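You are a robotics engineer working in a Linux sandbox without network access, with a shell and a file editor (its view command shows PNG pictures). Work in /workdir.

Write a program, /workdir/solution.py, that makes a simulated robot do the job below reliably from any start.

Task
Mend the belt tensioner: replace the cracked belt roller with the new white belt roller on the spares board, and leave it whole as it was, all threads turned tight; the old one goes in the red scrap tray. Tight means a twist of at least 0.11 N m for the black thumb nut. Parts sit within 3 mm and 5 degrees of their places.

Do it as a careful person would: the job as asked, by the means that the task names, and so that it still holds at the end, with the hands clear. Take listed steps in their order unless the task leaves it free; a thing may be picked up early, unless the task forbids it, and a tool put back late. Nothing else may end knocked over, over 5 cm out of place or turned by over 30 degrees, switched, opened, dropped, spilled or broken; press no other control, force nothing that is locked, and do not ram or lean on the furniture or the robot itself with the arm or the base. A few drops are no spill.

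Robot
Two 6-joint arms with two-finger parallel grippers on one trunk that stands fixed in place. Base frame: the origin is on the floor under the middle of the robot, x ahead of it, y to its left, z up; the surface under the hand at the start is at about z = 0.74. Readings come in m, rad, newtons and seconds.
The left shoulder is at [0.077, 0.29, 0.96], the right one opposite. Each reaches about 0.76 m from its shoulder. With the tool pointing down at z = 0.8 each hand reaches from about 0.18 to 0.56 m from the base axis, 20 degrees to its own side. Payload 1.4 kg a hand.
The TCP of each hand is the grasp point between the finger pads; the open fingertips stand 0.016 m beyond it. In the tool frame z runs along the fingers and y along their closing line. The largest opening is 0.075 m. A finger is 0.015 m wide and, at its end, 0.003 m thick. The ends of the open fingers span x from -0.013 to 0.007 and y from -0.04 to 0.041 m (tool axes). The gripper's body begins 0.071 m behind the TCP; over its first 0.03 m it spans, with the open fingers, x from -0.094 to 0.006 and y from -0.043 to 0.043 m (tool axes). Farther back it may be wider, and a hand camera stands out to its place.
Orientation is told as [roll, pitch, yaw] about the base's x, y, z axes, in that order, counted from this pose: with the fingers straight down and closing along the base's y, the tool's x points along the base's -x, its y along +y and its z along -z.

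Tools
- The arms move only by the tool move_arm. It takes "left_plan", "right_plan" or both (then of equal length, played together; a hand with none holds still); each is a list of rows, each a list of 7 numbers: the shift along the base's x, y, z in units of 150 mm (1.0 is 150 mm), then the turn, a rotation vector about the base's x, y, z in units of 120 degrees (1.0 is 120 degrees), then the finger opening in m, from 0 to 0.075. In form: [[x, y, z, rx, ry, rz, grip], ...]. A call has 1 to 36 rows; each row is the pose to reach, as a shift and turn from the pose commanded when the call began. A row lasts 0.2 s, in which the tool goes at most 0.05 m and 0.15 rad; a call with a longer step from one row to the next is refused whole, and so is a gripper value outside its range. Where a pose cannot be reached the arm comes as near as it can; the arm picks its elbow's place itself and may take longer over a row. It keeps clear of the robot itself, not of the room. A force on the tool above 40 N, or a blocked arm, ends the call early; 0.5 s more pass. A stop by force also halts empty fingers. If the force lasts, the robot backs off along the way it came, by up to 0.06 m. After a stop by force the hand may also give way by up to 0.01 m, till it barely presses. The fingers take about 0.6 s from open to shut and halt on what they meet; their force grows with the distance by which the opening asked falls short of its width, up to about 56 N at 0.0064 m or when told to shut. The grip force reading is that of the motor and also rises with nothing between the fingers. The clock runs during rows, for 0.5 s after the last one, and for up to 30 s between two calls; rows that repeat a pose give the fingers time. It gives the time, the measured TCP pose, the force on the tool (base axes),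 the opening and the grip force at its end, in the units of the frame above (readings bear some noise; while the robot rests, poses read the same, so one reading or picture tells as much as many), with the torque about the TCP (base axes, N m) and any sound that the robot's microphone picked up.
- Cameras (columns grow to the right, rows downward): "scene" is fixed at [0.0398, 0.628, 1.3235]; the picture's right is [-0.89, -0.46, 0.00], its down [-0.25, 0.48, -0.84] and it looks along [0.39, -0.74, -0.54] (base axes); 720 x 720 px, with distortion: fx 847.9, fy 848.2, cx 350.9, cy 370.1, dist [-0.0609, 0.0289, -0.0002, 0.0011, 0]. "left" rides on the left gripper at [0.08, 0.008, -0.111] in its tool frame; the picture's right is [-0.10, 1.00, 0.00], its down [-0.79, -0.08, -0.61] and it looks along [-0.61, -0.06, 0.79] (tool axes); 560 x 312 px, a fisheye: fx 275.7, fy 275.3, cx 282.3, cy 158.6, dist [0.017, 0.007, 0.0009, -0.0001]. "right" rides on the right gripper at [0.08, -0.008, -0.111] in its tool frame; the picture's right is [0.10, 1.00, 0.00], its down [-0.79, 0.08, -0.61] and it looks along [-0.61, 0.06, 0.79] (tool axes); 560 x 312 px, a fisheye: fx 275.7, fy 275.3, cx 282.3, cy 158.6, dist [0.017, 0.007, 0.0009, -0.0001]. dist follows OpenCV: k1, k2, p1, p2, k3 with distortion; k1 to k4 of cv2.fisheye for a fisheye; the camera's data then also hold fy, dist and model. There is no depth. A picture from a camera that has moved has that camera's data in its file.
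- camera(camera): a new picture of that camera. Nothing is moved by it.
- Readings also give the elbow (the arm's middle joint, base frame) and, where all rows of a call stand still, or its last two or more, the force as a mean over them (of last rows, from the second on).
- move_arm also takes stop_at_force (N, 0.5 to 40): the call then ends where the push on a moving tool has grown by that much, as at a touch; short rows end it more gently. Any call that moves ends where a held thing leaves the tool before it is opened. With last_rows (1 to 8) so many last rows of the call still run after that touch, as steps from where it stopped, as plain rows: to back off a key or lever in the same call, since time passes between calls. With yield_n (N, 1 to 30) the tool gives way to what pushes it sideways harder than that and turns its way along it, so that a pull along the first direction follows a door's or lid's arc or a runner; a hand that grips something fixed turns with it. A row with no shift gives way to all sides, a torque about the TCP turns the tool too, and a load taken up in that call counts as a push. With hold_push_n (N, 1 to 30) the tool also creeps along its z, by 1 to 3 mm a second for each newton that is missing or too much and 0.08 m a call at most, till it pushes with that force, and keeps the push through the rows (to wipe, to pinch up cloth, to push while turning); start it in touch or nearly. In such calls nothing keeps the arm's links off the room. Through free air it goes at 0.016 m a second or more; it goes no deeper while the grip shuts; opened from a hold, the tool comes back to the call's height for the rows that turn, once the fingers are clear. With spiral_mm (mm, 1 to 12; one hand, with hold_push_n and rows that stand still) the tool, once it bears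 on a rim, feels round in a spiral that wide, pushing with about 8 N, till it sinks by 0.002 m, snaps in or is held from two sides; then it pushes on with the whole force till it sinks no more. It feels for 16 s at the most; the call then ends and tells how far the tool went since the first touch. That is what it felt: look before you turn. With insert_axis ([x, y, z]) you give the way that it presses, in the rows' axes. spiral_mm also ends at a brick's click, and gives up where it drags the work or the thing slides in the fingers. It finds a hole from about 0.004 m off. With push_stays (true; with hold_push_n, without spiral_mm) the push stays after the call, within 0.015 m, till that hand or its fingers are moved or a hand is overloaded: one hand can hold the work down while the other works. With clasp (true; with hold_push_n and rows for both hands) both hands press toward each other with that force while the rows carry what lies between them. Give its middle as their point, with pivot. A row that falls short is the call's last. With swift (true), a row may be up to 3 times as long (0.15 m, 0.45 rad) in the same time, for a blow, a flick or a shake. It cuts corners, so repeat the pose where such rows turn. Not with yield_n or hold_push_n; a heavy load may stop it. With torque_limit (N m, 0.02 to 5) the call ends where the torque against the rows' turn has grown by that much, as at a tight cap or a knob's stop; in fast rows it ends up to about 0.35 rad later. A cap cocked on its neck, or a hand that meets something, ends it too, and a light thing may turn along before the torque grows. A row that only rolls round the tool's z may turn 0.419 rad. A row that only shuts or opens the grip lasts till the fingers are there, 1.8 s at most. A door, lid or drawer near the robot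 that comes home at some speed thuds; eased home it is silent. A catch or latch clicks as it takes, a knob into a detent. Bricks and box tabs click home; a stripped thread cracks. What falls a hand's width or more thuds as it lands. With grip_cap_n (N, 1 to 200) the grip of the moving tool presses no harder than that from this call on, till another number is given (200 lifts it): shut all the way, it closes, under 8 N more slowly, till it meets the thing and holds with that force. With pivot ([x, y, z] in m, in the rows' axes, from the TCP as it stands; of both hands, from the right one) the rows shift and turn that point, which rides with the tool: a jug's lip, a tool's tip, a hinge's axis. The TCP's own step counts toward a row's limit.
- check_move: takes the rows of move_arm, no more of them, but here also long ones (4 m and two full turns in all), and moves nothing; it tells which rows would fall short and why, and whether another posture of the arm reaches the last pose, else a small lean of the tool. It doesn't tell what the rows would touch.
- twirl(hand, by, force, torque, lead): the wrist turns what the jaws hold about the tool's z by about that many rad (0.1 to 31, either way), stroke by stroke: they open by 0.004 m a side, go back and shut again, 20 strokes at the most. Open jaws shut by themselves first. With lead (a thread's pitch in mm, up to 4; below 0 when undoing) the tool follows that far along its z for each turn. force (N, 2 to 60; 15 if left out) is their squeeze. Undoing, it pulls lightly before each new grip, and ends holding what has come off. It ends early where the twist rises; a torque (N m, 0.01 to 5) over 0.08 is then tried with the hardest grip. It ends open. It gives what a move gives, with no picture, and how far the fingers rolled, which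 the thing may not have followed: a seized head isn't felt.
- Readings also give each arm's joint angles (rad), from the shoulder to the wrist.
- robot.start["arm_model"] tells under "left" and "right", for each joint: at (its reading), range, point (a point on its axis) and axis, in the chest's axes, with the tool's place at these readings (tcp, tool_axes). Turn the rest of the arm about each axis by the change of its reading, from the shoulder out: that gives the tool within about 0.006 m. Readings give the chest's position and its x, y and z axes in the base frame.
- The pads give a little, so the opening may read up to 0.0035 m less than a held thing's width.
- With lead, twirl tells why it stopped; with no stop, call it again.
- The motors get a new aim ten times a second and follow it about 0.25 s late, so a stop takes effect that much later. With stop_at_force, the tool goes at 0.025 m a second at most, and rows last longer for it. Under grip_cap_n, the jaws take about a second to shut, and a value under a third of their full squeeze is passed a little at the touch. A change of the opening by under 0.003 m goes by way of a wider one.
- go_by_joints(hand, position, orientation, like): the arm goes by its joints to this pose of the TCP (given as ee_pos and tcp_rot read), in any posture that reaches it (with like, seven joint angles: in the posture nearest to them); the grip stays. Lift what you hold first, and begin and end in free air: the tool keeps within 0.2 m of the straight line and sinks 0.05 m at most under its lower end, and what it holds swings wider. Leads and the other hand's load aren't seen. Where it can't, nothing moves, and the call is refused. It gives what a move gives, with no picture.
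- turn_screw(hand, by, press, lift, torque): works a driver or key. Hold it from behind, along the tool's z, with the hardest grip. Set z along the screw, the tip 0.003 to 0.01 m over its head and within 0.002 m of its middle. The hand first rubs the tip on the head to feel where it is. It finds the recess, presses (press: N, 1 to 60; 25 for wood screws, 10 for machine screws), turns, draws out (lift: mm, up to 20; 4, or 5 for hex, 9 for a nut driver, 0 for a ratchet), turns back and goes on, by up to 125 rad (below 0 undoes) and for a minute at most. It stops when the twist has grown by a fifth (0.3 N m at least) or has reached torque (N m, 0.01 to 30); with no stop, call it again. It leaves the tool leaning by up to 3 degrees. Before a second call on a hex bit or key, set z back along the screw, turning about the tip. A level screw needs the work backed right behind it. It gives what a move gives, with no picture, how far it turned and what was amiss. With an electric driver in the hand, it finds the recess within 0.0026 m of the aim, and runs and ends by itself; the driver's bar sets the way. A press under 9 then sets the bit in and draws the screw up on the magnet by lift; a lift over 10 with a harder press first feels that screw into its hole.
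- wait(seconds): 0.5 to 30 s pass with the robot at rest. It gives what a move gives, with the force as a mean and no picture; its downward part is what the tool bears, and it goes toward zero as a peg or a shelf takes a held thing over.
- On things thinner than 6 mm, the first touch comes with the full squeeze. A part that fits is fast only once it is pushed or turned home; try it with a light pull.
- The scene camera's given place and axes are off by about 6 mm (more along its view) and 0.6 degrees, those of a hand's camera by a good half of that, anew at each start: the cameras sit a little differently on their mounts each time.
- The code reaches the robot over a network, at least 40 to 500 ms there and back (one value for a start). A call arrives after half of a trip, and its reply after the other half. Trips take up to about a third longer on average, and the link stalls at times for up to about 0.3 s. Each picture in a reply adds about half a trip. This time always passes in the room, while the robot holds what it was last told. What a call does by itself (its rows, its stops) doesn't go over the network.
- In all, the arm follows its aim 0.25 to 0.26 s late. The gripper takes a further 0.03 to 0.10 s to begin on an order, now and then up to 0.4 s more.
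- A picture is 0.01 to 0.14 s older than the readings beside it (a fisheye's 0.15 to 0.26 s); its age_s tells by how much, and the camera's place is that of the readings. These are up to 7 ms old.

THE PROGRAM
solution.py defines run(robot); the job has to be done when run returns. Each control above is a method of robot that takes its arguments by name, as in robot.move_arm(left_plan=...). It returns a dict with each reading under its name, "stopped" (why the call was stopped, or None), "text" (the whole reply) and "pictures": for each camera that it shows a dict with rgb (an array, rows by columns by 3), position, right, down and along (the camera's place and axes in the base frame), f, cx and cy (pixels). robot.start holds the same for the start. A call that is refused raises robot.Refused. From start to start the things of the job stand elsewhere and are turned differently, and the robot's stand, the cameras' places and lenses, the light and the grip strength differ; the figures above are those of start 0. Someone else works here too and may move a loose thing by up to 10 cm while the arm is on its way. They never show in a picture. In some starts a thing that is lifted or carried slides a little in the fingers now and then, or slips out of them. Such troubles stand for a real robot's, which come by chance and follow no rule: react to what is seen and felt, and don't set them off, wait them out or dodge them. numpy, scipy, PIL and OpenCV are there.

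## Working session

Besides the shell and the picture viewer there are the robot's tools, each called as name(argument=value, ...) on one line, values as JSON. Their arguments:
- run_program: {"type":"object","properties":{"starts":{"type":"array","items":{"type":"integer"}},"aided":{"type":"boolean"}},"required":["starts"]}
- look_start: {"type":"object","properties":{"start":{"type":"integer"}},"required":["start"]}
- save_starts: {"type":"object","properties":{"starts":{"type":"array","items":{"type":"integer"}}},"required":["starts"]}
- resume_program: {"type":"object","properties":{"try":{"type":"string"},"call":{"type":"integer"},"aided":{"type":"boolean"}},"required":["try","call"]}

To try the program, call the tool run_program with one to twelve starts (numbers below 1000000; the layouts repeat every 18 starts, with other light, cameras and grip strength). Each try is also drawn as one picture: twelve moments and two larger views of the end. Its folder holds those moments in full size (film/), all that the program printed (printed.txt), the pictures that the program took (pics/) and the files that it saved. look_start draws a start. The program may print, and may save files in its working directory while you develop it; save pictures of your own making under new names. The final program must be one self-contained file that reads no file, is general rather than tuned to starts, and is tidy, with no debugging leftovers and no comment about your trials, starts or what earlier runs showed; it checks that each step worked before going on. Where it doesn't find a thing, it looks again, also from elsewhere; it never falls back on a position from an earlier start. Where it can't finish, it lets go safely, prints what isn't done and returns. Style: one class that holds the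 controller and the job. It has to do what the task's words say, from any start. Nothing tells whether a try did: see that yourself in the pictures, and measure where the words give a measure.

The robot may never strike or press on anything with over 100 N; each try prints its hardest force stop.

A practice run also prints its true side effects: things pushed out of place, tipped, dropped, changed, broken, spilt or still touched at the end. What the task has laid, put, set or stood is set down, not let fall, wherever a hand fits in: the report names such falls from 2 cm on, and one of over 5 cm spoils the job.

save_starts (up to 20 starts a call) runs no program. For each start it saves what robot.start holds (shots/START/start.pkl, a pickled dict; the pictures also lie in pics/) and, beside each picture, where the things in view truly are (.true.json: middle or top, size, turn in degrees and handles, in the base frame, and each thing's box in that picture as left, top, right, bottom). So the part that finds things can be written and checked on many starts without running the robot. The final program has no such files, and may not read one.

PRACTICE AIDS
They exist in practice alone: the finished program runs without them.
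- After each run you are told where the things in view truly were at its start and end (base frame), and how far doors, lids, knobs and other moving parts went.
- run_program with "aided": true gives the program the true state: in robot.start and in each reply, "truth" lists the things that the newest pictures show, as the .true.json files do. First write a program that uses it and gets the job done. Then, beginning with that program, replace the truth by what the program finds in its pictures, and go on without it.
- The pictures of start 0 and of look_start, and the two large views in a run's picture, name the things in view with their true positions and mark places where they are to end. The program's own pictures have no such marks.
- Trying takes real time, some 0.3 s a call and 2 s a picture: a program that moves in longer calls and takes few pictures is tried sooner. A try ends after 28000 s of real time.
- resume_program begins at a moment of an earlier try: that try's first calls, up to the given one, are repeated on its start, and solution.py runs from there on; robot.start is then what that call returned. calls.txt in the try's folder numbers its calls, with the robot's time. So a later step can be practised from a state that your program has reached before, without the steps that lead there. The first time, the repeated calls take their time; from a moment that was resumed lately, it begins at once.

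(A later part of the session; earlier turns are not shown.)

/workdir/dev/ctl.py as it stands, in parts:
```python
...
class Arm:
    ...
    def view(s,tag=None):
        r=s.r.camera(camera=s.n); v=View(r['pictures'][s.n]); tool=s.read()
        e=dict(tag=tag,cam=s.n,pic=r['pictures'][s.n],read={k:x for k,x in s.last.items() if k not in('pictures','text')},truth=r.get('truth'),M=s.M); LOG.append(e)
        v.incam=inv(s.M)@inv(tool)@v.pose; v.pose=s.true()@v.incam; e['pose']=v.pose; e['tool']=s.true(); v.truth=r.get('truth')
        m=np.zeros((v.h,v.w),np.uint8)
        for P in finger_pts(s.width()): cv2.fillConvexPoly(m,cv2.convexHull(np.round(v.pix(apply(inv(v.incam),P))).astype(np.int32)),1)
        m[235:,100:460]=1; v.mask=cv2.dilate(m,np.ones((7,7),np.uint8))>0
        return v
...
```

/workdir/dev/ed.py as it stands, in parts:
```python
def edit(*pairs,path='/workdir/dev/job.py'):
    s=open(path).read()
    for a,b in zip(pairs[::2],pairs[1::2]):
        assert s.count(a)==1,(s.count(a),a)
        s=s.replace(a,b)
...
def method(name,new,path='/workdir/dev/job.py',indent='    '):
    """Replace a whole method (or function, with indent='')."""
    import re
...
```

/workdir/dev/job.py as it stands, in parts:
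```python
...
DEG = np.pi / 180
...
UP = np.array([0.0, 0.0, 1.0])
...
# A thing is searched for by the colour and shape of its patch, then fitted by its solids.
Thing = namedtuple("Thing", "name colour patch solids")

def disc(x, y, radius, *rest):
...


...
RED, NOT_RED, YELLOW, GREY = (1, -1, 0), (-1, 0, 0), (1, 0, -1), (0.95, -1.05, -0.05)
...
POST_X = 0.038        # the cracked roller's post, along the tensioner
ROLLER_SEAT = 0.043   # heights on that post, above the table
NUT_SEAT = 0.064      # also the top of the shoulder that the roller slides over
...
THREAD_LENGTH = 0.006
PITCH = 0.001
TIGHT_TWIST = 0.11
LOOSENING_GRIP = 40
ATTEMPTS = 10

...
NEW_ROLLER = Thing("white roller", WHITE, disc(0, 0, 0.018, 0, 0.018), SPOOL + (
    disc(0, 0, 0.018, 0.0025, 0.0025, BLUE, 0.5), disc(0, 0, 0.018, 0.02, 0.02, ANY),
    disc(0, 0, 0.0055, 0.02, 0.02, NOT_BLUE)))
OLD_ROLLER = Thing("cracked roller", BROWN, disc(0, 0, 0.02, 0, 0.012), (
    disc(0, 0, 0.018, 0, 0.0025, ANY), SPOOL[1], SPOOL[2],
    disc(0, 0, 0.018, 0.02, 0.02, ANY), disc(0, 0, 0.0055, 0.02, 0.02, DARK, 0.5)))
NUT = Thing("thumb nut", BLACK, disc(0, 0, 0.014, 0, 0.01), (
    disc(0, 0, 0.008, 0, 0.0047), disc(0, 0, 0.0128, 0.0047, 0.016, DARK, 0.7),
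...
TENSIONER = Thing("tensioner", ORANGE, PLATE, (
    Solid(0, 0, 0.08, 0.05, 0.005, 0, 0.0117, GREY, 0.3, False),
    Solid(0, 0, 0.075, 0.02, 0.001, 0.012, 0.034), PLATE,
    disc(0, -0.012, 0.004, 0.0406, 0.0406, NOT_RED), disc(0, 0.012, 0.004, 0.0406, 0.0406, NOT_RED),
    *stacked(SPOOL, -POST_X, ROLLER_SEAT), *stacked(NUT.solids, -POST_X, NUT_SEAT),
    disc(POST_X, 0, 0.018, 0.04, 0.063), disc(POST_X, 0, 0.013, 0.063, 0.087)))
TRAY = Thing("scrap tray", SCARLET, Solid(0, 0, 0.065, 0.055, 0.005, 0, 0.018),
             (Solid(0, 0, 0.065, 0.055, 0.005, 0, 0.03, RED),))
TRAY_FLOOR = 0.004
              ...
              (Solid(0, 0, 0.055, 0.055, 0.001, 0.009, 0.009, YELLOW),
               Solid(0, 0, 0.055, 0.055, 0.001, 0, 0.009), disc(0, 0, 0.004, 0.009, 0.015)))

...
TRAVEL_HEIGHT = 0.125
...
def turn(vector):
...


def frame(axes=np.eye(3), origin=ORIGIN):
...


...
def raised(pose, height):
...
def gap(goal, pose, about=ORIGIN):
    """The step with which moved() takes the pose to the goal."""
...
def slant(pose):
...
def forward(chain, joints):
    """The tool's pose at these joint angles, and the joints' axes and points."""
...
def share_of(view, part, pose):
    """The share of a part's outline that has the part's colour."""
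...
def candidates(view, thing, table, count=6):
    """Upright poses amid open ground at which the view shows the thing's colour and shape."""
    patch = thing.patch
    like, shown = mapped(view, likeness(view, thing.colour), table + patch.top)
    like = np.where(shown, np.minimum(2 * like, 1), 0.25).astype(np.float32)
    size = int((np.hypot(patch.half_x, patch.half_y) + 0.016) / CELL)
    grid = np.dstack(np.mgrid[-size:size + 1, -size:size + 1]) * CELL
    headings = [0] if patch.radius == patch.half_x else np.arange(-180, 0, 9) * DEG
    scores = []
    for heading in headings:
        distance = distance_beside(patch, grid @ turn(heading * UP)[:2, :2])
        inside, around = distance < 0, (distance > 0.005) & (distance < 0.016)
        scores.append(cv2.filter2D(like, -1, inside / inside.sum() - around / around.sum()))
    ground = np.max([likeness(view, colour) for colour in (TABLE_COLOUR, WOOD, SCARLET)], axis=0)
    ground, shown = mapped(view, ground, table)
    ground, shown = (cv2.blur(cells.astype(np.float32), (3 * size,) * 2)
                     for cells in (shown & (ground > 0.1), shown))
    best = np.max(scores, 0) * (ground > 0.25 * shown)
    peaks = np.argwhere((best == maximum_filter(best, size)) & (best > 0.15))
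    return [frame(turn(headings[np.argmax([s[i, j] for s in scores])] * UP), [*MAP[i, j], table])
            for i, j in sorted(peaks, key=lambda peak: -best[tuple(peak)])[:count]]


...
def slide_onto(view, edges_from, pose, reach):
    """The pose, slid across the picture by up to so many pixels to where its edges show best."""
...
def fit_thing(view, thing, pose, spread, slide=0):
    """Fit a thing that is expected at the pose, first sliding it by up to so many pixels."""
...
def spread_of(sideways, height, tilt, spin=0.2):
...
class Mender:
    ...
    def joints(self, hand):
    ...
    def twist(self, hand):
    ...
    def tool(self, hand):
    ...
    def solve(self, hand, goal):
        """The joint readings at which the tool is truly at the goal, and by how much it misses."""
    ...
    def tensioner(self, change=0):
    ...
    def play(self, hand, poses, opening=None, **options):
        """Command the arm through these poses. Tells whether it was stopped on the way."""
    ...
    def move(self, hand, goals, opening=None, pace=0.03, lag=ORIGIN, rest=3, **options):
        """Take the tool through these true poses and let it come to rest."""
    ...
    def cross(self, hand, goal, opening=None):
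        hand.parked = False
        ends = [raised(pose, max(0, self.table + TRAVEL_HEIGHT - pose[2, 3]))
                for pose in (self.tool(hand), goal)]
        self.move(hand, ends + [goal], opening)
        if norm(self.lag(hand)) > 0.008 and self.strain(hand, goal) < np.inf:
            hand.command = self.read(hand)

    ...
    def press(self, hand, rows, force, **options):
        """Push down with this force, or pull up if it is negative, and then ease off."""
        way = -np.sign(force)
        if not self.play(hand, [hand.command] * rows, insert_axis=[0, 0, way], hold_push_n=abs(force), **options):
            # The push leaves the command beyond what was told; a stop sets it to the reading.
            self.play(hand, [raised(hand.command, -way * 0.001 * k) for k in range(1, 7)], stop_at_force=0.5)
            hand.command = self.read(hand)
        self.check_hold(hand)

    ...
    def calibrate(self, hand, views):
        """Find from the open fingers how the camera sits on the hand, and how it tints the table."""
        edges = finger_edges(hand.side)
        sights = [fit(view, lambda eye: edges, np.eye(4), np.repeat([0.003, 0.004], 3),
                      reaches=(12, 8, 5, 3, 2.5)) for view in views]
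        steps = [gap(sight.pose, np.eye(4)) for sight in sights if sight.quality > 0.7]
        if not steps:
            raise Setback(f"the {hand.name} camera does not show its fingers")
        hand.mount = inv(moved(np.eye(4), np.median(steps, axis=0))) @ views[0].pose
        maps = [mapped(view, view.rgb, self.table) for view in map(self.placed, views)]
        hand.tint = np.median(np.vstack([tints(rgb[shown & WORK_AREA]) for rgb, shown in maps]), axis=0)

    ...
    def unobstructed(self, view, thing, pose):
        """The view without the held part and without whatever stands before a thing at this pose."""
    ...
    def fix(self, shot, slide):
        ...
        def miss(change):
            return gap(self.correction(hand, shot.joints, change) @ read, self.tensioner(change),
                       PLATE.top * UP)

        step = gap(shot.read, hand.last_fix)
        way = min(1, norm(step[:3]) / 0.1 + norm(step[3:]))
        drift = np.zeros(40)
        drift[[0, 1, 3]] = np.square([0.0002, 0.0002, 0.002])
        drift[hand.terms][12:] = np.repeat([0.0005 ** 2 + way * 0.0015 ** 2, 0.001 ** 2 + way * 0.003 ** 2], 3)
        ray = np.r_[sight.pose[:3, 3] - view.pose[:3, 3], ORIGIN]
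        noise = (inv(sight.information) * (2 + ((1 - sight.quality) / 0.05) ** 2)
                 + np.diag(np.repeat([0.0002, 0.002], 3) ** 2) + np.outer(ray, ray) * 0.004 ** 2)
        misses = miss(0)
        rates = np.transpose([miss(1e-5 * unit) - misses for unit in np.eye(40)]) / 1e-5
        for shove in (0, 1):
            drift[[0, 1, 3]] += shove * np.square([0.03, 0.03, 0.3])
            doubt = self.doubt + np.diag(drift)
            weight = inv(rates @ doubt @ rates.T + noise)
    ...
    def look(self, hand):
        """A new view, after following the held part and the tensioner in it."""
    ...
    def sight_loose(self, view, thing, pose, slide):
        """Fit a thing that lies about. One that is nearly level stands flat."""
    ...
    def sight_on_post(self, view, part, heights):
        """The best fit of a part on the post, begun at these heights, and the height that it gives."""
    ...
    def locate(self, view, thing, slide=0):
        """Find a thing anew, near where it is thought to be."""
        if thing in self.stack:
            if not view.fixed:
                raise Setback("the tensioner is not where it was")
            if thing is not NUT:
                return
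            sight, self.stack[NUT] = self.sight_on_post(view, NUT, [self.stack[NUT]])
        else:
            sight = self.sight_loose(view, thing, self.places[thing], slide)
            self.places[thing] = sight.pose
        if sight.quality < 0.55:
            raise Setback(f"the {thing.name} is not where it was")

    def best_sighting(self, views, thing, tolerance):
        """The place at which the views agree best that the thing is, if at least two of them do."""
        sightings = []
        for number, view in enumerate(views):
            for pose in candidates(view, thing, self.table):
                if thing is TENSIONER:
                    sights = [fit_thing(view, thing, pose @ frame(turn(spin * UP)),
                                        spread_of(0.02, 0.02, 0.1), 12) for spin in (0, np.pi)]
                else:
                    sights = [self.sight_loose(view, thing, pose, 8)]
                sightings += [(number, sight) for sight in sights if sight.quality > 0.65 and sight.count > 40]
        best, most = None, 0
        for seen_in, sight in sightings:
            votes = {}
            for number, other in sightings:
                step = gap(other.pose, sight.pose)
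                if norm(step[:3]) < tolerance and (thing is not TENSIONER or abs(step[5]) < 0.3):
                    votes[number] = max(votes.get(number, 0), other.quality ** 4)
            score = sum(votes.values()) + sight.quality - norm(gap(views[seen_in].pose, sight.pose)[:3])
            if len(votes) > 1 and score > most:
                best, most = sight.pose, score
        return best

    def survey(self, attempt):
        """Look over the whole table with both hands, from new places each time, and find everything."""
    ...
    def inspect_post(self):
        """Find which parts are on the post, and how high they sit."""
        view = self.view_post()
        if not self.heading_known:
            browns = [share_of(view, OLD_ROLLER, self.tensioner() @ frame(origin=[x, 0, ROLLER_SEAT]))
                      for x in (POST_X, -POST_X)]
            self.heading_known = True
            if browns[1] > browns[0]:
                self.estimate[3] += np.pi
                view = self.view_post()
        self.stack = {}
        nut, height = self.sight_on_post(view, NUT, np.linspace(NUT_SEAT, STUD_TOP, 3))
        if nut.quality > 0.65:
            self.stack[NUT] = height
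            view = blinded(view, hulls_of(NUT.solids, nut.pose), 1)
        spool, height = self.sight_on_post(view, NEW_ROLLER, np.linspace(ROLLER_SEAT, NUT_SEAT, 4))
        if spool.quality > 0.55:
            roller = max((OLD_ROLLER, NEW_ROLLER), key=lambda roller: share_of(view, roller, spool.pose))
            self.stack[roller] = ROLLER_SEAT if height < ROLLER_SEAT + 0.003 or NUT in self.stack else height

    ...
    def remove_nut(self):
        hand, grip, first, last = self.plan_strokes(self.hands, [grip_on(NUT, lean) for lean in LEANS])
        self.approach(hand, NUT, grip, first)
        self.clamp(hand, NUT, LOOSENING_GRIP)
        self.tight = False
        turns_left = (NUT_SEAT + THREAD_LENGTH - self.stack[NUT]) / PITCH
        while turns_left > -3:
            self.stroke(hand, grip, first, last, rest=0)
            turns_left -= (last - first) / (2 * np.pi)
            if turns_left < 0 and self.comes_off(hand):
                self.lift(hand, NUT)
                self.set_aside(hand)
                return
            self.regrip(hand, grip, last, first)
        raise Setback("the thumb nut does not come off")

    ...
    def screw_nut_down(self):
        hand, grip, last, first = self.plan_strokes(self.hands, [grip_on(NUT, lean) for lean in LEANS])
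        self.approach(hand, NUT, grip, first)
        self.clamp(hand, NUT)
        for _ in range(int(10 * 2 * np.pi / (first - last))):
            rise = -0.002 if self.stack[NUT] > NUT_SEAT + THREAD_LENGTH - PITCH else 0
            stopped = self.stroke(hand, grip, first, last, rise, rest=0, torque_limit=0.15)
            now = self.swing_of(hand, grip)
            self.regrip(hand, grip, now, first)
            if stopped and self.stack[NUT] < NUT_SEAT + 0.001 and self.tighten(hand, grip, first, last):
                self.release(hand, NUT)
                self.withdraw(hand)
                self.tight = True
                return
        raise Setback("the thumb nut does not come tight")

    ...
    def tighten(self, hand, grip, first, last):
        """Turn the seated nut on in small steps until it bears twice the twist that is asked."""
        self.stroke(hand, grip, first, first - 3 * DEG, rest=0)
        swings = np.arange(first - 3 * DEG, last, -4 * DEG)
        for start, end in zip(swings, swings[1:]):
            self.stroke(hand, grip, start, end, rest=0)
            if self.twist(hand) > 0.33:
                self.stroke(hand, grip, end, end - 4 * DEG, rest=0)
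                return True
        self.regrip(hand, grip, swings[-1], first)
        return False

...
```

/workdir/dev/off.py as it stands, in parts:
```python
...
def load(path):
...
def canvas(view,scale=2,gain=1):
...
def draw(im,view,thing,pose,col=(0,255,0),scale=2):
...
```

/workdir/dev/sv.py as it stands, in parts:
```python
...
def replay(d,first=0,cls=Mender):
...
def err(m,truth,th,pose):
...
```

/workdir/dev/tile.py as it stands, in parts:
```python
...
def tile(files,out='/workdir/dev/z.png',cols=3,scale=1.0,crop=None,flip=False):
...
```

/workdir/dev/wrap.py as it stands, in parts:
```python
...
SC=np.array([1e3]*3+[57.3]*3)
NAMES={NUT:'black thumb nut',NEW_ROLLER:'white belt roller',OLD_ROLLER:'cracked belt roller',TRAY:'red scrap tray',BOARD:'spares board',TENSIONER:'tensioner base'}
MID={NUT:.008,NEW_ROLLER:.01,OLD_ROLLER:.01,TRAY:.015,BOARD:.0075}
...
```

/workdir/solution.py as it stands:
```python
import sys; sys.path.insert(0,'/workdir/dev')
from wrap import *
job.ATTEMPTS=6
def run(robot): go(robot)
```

View /workdir/dev/z.png

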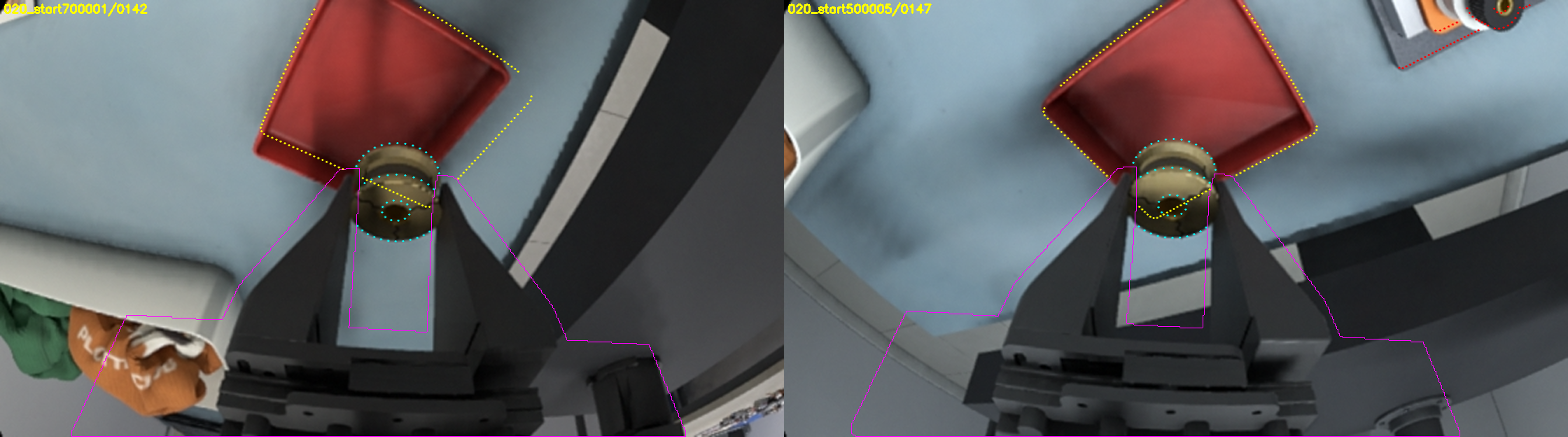

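```bash
cd /workdir/dev; cat ed.py; cat > /tmp/e1.py <<'E'
import sys; sys.path.insert(0,'/workdir/dev')
from ed import *
edit('''        spool, height = self.sight_on_post(view, NEW_ROLLER, np.linspace(ROLLER_SEAT, NUT_SEAT, 4))
        if spool.quality > 0.55:
            roller = max((OLD_ROLLER, NEW_ROLLER), key=lambda roller: share_of(view, roller, spool.pose))
''','''        spool, height = max((self.sight_on_post(view, roller, np.linspace(ROLLER_SEAT, NUT_SEAT, 4))
                             for roller in ROLLERS), key=lambda found: found[0].quality)
        if spool.quality > 0.48:
            roller = max(ROLLERS, key=lambda roller: share_of(view, roller, spool.pose))
''',
'''NUT = Thing("thumb nut"''','''ROLLERS = (OLD_ROLLER, NEW_ROLLER)
NUT = Thing("thumb nut"''',
'''(NUT_SEAT + THREAD_LENGTH - self.stack[NUT]) / PITCH''','''(THREAD_LENGTH - max(self.stack[NUT] - NUT_SEAT, 0)) / PITCH''',
'''        ends = [raised(pose, max(0, self.table + TRAVEL_HEIGHT - pose[2, 3]))
                for pose in (self.tool(hand), goal)]
        self.move(hand, ends + [goal], opening)
''','''        start, end = (raised(pose, max(0, self.table + TRAVEL_HEIGHT - pose[2, 3]))
                      for pose in (self.tool(hand), goal))
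        # Halfway between the joint angles, so that the wrist turns the way that is open to it.
        halfway = forward(hand.chain, (self.joints(hand) + self.solve(hand, goal)[0]) / 2)[0]
        halfway[:3, 3] = (start[:3, 3] + end[:3, 3]) / 2
        self.move(hand, [start, halfway, end, goal], opening)
''',
'''            sight = self.sight_loose(view, thing, self.places[thing], slide)
''','''            sight = max((self.sight_loose(view, thing, self.places[thing], reach)
                         for reach in {0, slide // 2, slide}), key=lambda sight: sight.quality)
''',
'''for sight in sights if sight.quality > 0.65 and sight.count > 40]''','''for sight in sights
                              if sight.quality > 0.65 and sight.count > 40 and slant(sight.pose) < 30 * DEG]''')
E
python3 /tmp/e1.py; cat > /tmp/t.py <<'E'
import sys; sys.path.insert(0,'/workdir/dev')
from off import *
m,h,shot,tr=load('/workdir/runs/020_start700001/v/0142.pkl'); v=m.look(h)
for s in (0,8,12,17,25,35):
    r=m.sight_loose(v,TRAY,m.places[TRAY],s); print(s,r.quality,r.count,gap(r.pose,m.places[TRAY])*SC)
E
python3 /tmp/t.py; cat gj.py
```

```text
def edit(*pairs,path='/workdir/dev/job.py'):
    s=open(path).read()
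    for a,b in zip(pairs[::2],pairs[1::2]):
        assert s.count(a)==1,(s.count(a),a)
        s=s.replace(a,b)
    open(path,'w').write(s)
def method(name,new,path='/workdir/dev/job.py',indent='    '):
    """Replace a whole method (or function, with indent='')."""
    import re
    s=open(path).read(); m=re.search(rf'^{indent}def {name}\(.*?(?=^\n*{indent}(def |# ---|@)|^\n*(def |class |# ---)|\Z)',s,re.S|re.M); assert m,name
    open(path,'w').write(s[:m.start()]+new.lstrip('\n')+s[m.end():] if new else s[:m.start()]+s[m.end():].lstrip('\n'))
0 0.4803921568627451 102 [ 3.3  0.4  0.1 -0.  -0.  -0.6]
8 0.4803921568627451 102 [ 3.3  0.4  0.1 -0.  -0.  -0.6]
12 0.4803921568627451 102 [ 3.3  0.4  0.1 -0.  -0.  -0.6]
17 0.4803921568627451 102 [ 3.3  0.4  0.1 -0.  -0.  -0.6]
25 0.4803921568627451 102 [ 3.3  0.4  0.1 -0.  -0.  -0.6]
35 0.4803921568627451 102 [ 3.3  0.4  0.1 -0.  -0.  -0.6]
import re,glob,sys,numpy as np
for f in sorted(glob.glob(f'/workdir/runs/{sys.argv[1]}_start*/log.txt')):
    out=[];step='';first=True
    for l in open(f):
        if '>>>' in l: step=l.split()[3][:6]
        if '> lift' in l or '> comes_off' in l: first=True
        m=re.search(r'grip q (\S+) \[(.*)\]',l)
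        if m:
            v=np.array(m.group(2).split(),float)
            if not first and (np.abs(v[:3]).max()>0.9 or np.abs(v[3:5]).max()>2.5): out.append(f"{l.split()[0]}:{step} {m.group(1)} {v[[0,2,4]]}")
            first=False
    if out: print(f.split('/')[-2],' ; '.join(out))
```

```bash
cd /workdir/dev; cat > /tmp/t.py <<'E'
import sys; sys.path.insert(0,'/workdir/dev')
from off import *
m,h,shot,tr=load('/workdir/runs/020_start700001/v/0142.pkl'); v=m.look(h)
p=m.places[TRAY]; w=m.unobstructed(v,TRAY,p); ims=[]
im=canvas(w); draw(im,w,TRAY,p); draw(im,w,TRAY,slide_onto(w,partial(solid_edges,TRAY.solids),p,35),(0,255,255)); ims.append(im)
best=[]
for dx in (-.012,-.006,0,.006,.012):
    for dy in (-.012,-.006,0,.006,.012):
        r=m.sight_loose(v,TRAY,frame(origin=[dx,dy,0])@p,0); best.append((r.quality,r.pose)); print(dx,dy,round(r.quality,2),gap(r.pose,p)*SC)
q,b=max(best,key=lambda x:x[0]); im=canvas(w); draw(im,w,TRAY,b); ims.append(im)
tile(ims,'/workdir/dev/z.png',2,0.9)
E
python3 /tmp/t.py; grep -m1 -A1 STATE ../runs/020_start700001/log.txt | cut -c1-400
```

```text
-0.012 -0.012 0.08 [-10.7 -10.9   0.   -0.   -0.   -0.7]
-0.012 -0.006 0.48 [ 3.3  0.4  0.2 -0.  -0.  -0.6]
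-0.012 0 0.48 [ 3.3  0.4 -0.1 -0.  -0.  -0.6]
-0.012 0.006 0.19 [-13.2   7.3   0.   -0.   -0.   -0.7]
-0.012 0.012 0.19 [-13.3   7.3   0.   -0.   -0.   -0.7]
-0.006 -0.012 0.47 [ 3.3  0.4  0.1 -0.  -0.  -0.6]
-0.006 -0.006 0.48 [ 3.3  0.4  0.1 -0.  -0.  -0.6]
-0.006 0 0.48 [ 3.3  0.4  0.  -0.  -0.  -0.6]
-0.006 0.006 0.48 [ 3.3  0.4  0.1 -0.  -0.  -0.6]
-0.006 0.012 0.23 [ 0.4  0.8 -0.3 -0.  -0.  -7.4]
0 -0.012 0.48 [ 3.3  0.4  0.1 -0.  -0.  -0.6]
0 -0.006 0.48 [ 3.3  0.4  0.1 -0.  -0.  -0.6]
0 0 0.48 [ 3.3  0.4  0.1 -0.  -0.  -0.6]
0 0.006 0.48 [ 3.3  0.4  0.1 -0.  -0.  -0.6]
0 0.012 0.18 [ 1.4 13.4  0.4 -0.  -0.  11.3]
0.006 -0.012 0.48 [ 3.3  0.4  0.1 -0.  -0.  -0.6]
0.006 -0.006 0.48 [ 3.3  0.4  0.1 -0.  -0.  -0.6]
0.006 0 0.48 [ 3.3  0.4  0.1 -0.  -0.  -0.6]
0.006 0.006 0.48 [ 3.3  0.4  0.1 -0.  -0.  -0.6]
0.006 0.012 0.52 [11.1 19.4 -0.6 -0.   0.  -0.5]
0.012 -0.012 0.45 [20.3 -6.6  0.  -0.  -0.  -0.5]
0.012 -0.006 0.46 [20.2 -6.6 -0.1 -0.  -0.  -0.6]
0.012 0 0.46 [20.3 -6.5 -0.1 -0.  -0.  -0.6]
0.012 0.006 0.48 [ 3.3  0.4  0.1 -0.  -0.  -0.6]
0.012 0.012 0.52 [11.1 19.3 -0.6 -0.   0.  -0.5]
  24     54  STATE {'thumb nut': np.float64(63.1), 'cracked roller': 43.0} {} <[364.3 -50.9 737.9] 0> -105
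  24     54 STATE {'thumb nut': np.float64(63.1), 'cracked roller': 43.0} {'scrap tray': '<[281.8 148.9 737.9] 0>', 'spares board': '<[ 373.2 -248.1  735.9] 0>', 'white roller': '<[ 338.  -257.1  739.8] 0>'} <[364.3 -50.9 737.9] 0> -105
```

View /workdir/dev/z.png

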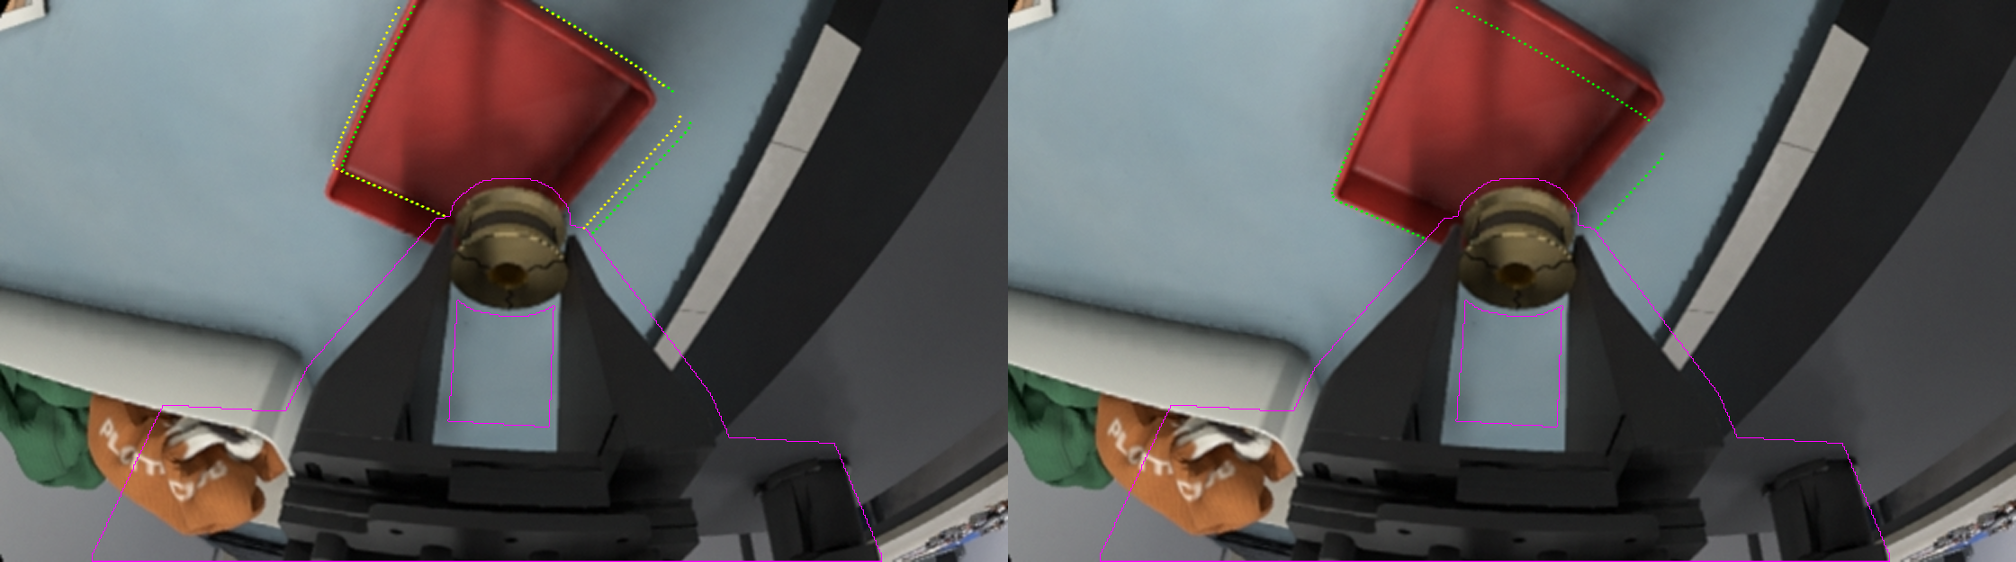

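```bash
cd /workdir/dev; cat > /tmp/e1.py <<'E'
import sys; sys.path.insert(0,'/workdir/dev')
from ed import *
edit('''            sight = max((self.sight_loose(view, thing, self.places[thing], reach)
                         for reach in {0, slide // 2, slide}), key=lambda sight: sight.quality)
''','''            sight = self.sight_loose(view, thing, self.places[thing], slide)
''',
'''Thing = namedtuple("Thing", "name colour patch solids")''',
'''# Unless it is round, it looks the same in so many headings.
Thing = namedtuple("Thing", "name colour patch solids headings", defaults=(0,))''',
'''disc(POST_X, 0, 0.013, 0.063, 0.087)))''','''disc(POST_X, 0, 0.013, 0.063, 0.087)), 1)''',
'''0, 0.03, RED),))''','''0, 0.03, RED),), 2)''',
'''disc(0, 0, 0.004, 0.009, 0.015)))''','''disc(0, 0, 0.004, 0.009, 0.015)), 4)''',
'''    headings = [0] if patch.radius == patch.half_x else np.arange(-180, 0, 9) * DEG''',
'''    headings = np.arange(-180, 0, 9) * DEG if thing.headings else [0]''')
method('best_sighting','''
    def sightings(self, view, thing):
        """The good fits of a thing anywhere in the view."""
        spins = (0, np.pi / thing.headings) if thing.headings else (0,)
        for pose in candidates(view, thing, self.table):
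            for start in (pose @ frame(turn(spin * UP)) for spin in spins):
                if thing is TENSIONER:
                    sight = fit_thing(view, thing, start, spread_of(0.02, 0.02, 0.1), 12)
                else:
                    sight = self.sight_loose(view, thing, start, 8)
                if sight.quality > 0.65 and sight.count > 40 and slant(sight.pose) < 30 * DEG:
                    yield sight

    def best_sighting(self, views, thing, tolerance):
        """The place at which the views agree best that the thing is, if at least two of them do."""
        sightings = [(number, sight) for number, view in enumerate(views)
                     for sight in self.sightings(view, thing)]
        best, most = None, 0
        for seen_in, sight in sightings:
            votes = {}
            for number, other in sightings:
                step = gap(other.pose, sight.pose)
                if norm(step[:3]) < tolerance and np.cos(thing.headings * step[5]) > 0.8:
                    votes[number] = max(votes.get(number, 0), other.quality ** 4)
            score = sum(votes.values()) + sight.quality - norm(gap(views[seen_in].pose, sight.pose)[:3])
            if len(votes) > 1 and score > most:
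                best, most = sight.pose, score
        return best
''')
E
python3 /tmp/e1.py; cat sv.py; cat t6.py
```

```text
"""Replay a logged survey offline."""
from off import *
def replay(d,first=0,cls=Mender):
    P=sorted(glob.glob(d+'/v/*.pkl')); P=[p for p in P if int(p[-8:-4])>first]
    D=[pickle.load(open(p,'rb')) for p in P[:12]]
    m=revive(pickle.load(open(f'{d}/ck_{first:04d}_survey.pkl','rb'))[1],None,cls)
    for k,v in Mender(SimpleNamespace(start=pickle.load(open('/workdir/shots/0/start.pkl','rb')))).__dict__.items(): m.__dict__.setdefault(k,v)
    it=iter(D); truth={}
    def shoot(hand):
        x=next(it); m.reading=x['state']['reading']; hand=[h for h in m.hands if h.name==x['hand']][0]
        m.robot=SimpleNamespace(camera=lambda camera:{'pictures':{camera:x['pic']}})
        for t in x['truth']:
            if 'centre' in t and t['centre'][2]<.78: truth[t['name']]=t
        return Mender.shoot(m,hand)
    m.shoot=shoot; m.travel=lambda *a,**k:None
    def view_post():
        s=shoot(None); m.fix(s,10); return altered(m.develop(s),fixed=True)
    m.view_post=view_post
    return m,truth
def err(m,truth,th,pose):
    t=truth['tensioner base']; tb=frame(turn([0,0,t['yaw']*DEG]),[*t['centre'][:2],.74]); T=m.tensioner()
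    return ((carry(tb@inv(T)@pose,MID[th]*UP)-truth[NAMES[th]]['centre'])*1e3).round().astype(int)
from sv import *
ims=[]
for d in sorted(glob.glob('/workdir/runs/01[69]_start*'))[int(sys.argv[1])::2]:
    m,truth=replay(d); t=time.time(); m.survey(0)
    print(d.split('/')[-1][2:],*[err(m,truth,th,m.places[th]) if th in m.places else None for th in (TRAY,BOARD,NEW_ROLLER)],[t.name for t in m.stack],len(m.places),round(time.time()-t),flush=True)
    im=np.repeat((m.bare[::-1,::-1]*255).astype(np.uint8)[...,None],3,2).copy(); cv2.putText(im,d.split('_start')[1],(5,25),0,.9,(0,0,255),2); ims.append(im)
pickle.dump(ims,open(f'/tmp/ims{sys.argv[1]}.pkl','wb'))
```

```bash
cd /workdir/dev; cat > t6.py <<'E'
from sv import *
for d in sorted(sum([glob.glob(f'/workdir/runs/{r}_start*') for r in sys.argv[2:]],[]))[int(sys.argv[1])::2]:
    m,truth=replay(d); t=time.time(); m.survey(0)
    T=truth['red scrap tray']; p=inv(m.tensioner())@m.places[TRAY]
    dy=(np.degrees(np.arctan2(p[1,0],p[0,0]))+truth['tensioner base']['yaw']-T['yaw']+90)%180-90
    print(d.split('/')[-1][2:],*[err(m,truth,th,m.places[th]) if th in m.places else None for th in (TRAY,BOARD,NEW_ROLLER)],round(dy),[t.name[:3] for t in m.stack],len(m.places),round(time.time()-t),flush=True)
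E
export OMP_NUM_THREADS=1; (python3 t6.py 0 019 020 > /tmp/a0 & python3 t6.py 1 019 020 > /tmp/a1; wait); cat /tmp/a0 /tmp/a1
```

```text
9_start1021 [-1  0  0] [ 2  1 -1] [ 0  0 -1] -1 ['thu', 'cra'] 3 18
9_start16 [ 3  1 -5] [-5 -2  2] [-1  1  1] 0 ['thu', 'cra'] 3 19
9_start2345 [ 0  3 -3] [-8 -1  7] [ 0 -3 -7] 1 ['thu', 'cra'] 3 18
9_start4810 [ 8  3 -8] [-6 -4  6] [-6 -8  2] 0 ['thu', 'cra'] 3 17
9_start5903 [-1  2  0] [-1  1 -1] [ 3  0 -6] 0 ['thu', 'cra'] 3 19
9_start777777 [ 2  0 -2] [ 0 -1  2] [ 3 -1 -3] 1 ['thu', 'cra'] 3 19
0_start100003 [-1  0  0] [ 3  1 -1] [ 0  1 -1] -1 ['thu', 'cra'] 3 20
0_start200002 [ 5  3 -8] [-4 -3  6] [-5 -6  2] 0 ['thu', 'cra'] 3 18
0_start300006 [1 3 0] [-1 -1  2] [ 0 -2  2] 0 ['thu', 'cra'] 3 20
0_start500005 [ 0 -1  0] [ 0 -1  1] [ 0 -1  0] -1 ['thu', 'cra'] 3 21
0_start700001 [-1  1  0] [-1  1 -2] [ 1  1 -7] 0 ['thu', 'cra'] 3 20
0_start800011 [-1 -1  0] [1 0 1] [ 1 -1  0] 0 ['thu', 'cra'] 3 21
9_start14 [ 4  0 -2] [-6 -7  6] [-5 -3  1] 0 ['thu', 'cra'] 3 17
9_start18333 [ 4  4 -1] [-2 -2  3] [-2 -1  1] -1 ['thu', 'cra'] 3 20
9_start3577 [0 0 0] [2 1 0] [ 0  1 -1] -1 ['thu', 'cra'] 3 20
9_start52044 [ 2 -1 -2] [-1 -3  2] [ 3 -3 -3] 0 ['thu', 'cra'] 3 19
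9_start7001 [-1  3  2] [ 0  1 -2] [ 2 -2 -7] 0 ['thu', 'cra'] 3 19
9_start90210 [ 2  0 -4] [ 1 -1  3] [0 1 0] 0 ['thu', 'cra'] 3 19
0_start123458 [ 4  1 -2] [-5 -4  4] [-4 -2  0] 0 ['thu', 'cra'] 3 16
0_start2345 [ 0  2 -3] [-8 -1  6] [ 0 -3 -7] 1 ['thu', 'cra'] 3 18
0_start400011 [ 5 -1 -2] [ 0 -1  0] [ 1 -2 -2] 0 ['thu', 'cra'] 3 20
0_start600013 [ 0 -1 -1] [-2 -2  2] [1 1 0] 0 ['thu', 'cra'] 3 20
0_start7001 [-1  4  2] [-1  1 -1] [ 3  0 -7] 0 ['thu', 'cra'] 3 21
0_start900016 [ 3  3 -4] [-4 -2  1] [-1  0  1] 0 ['thu', 'cra'] 3 18
```

```bash
cd /workdir/dev; cat > /tmp/e1.py <<'E'
import sys; sys.path.insert(0,'/workdir/dev')
from ed import *
edit('''TIGHT_TWIST = 0.11
LOOSENING_GRIP = 40
''','''LOOSENING_GRIP = 40   # N
SEATING_TWIST = 0.15  # N m: the rise that tells that the nut has come down on its seat
TIGHT_TWIST = 0.33    # N m as read: well over the 0.11 asked, with the joints' friction on top
''',
'torque_limit=0.15','torque_limit=SEATING_TWIST',
'self.twist(hand) > 0.33','self.twist(hand) > TIGHT_TWIST',
'until it bears twice the twist that is asked.','until it is tight. Tells whether it got so far.',
'''        if not self.play(hand, [hand.command] * rows, insert_axis=[0, 0, way], hold_push_n=abs(force), **options):
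''','''        options.update(insert_axis=[0, 0, way], hold_push_n=abs(force))
        if not self.play(hand, [hand.command] * rows, **options):
''',
'''            self.play(hand, [raised(hand.command, -way * 0.001 * k) for k in range(1, 7)], stop_at_force=0.5)
''','''            easing = [raised(hand.command, -way * 0.001 * k) for k in range(1, 7)]
            self.play(hand, easing, stop_at_force=0.5)
''',
'''        drift[hand.terms][12:] = np.repeat([0.0005 ** 2 + way * 0.0015 ** 2, 0.001 ** 2 + way * 0.003 ** 2], 3)
''','''        drift[hand.terms][12:] = np.repeat([0.0005, 0.001], 3) ** 2 * (1 + 9 * way)
''')
E
python3 /tmp/e1.py; awk 'length>110{print FILENAME":"FNR": "length}' job.py; python3 -m pyflakes job.py 2>&1 | head; cp job.py ../solution.py; python3 -c "
import random; random.seed(1)
L=[]
for lay in [1,17,0,2,3,6,7,8,9,10,11,12]:
    s=random.randrange(1000,55000)*18+lay; L.append(s)
print(L)"
```

```text
python3.13: No module named pyflakes
[176491, 689471, 964386, 918974, 92433, 318894, 157093, 602432, 915669, 548236, 575093, 786648]
```

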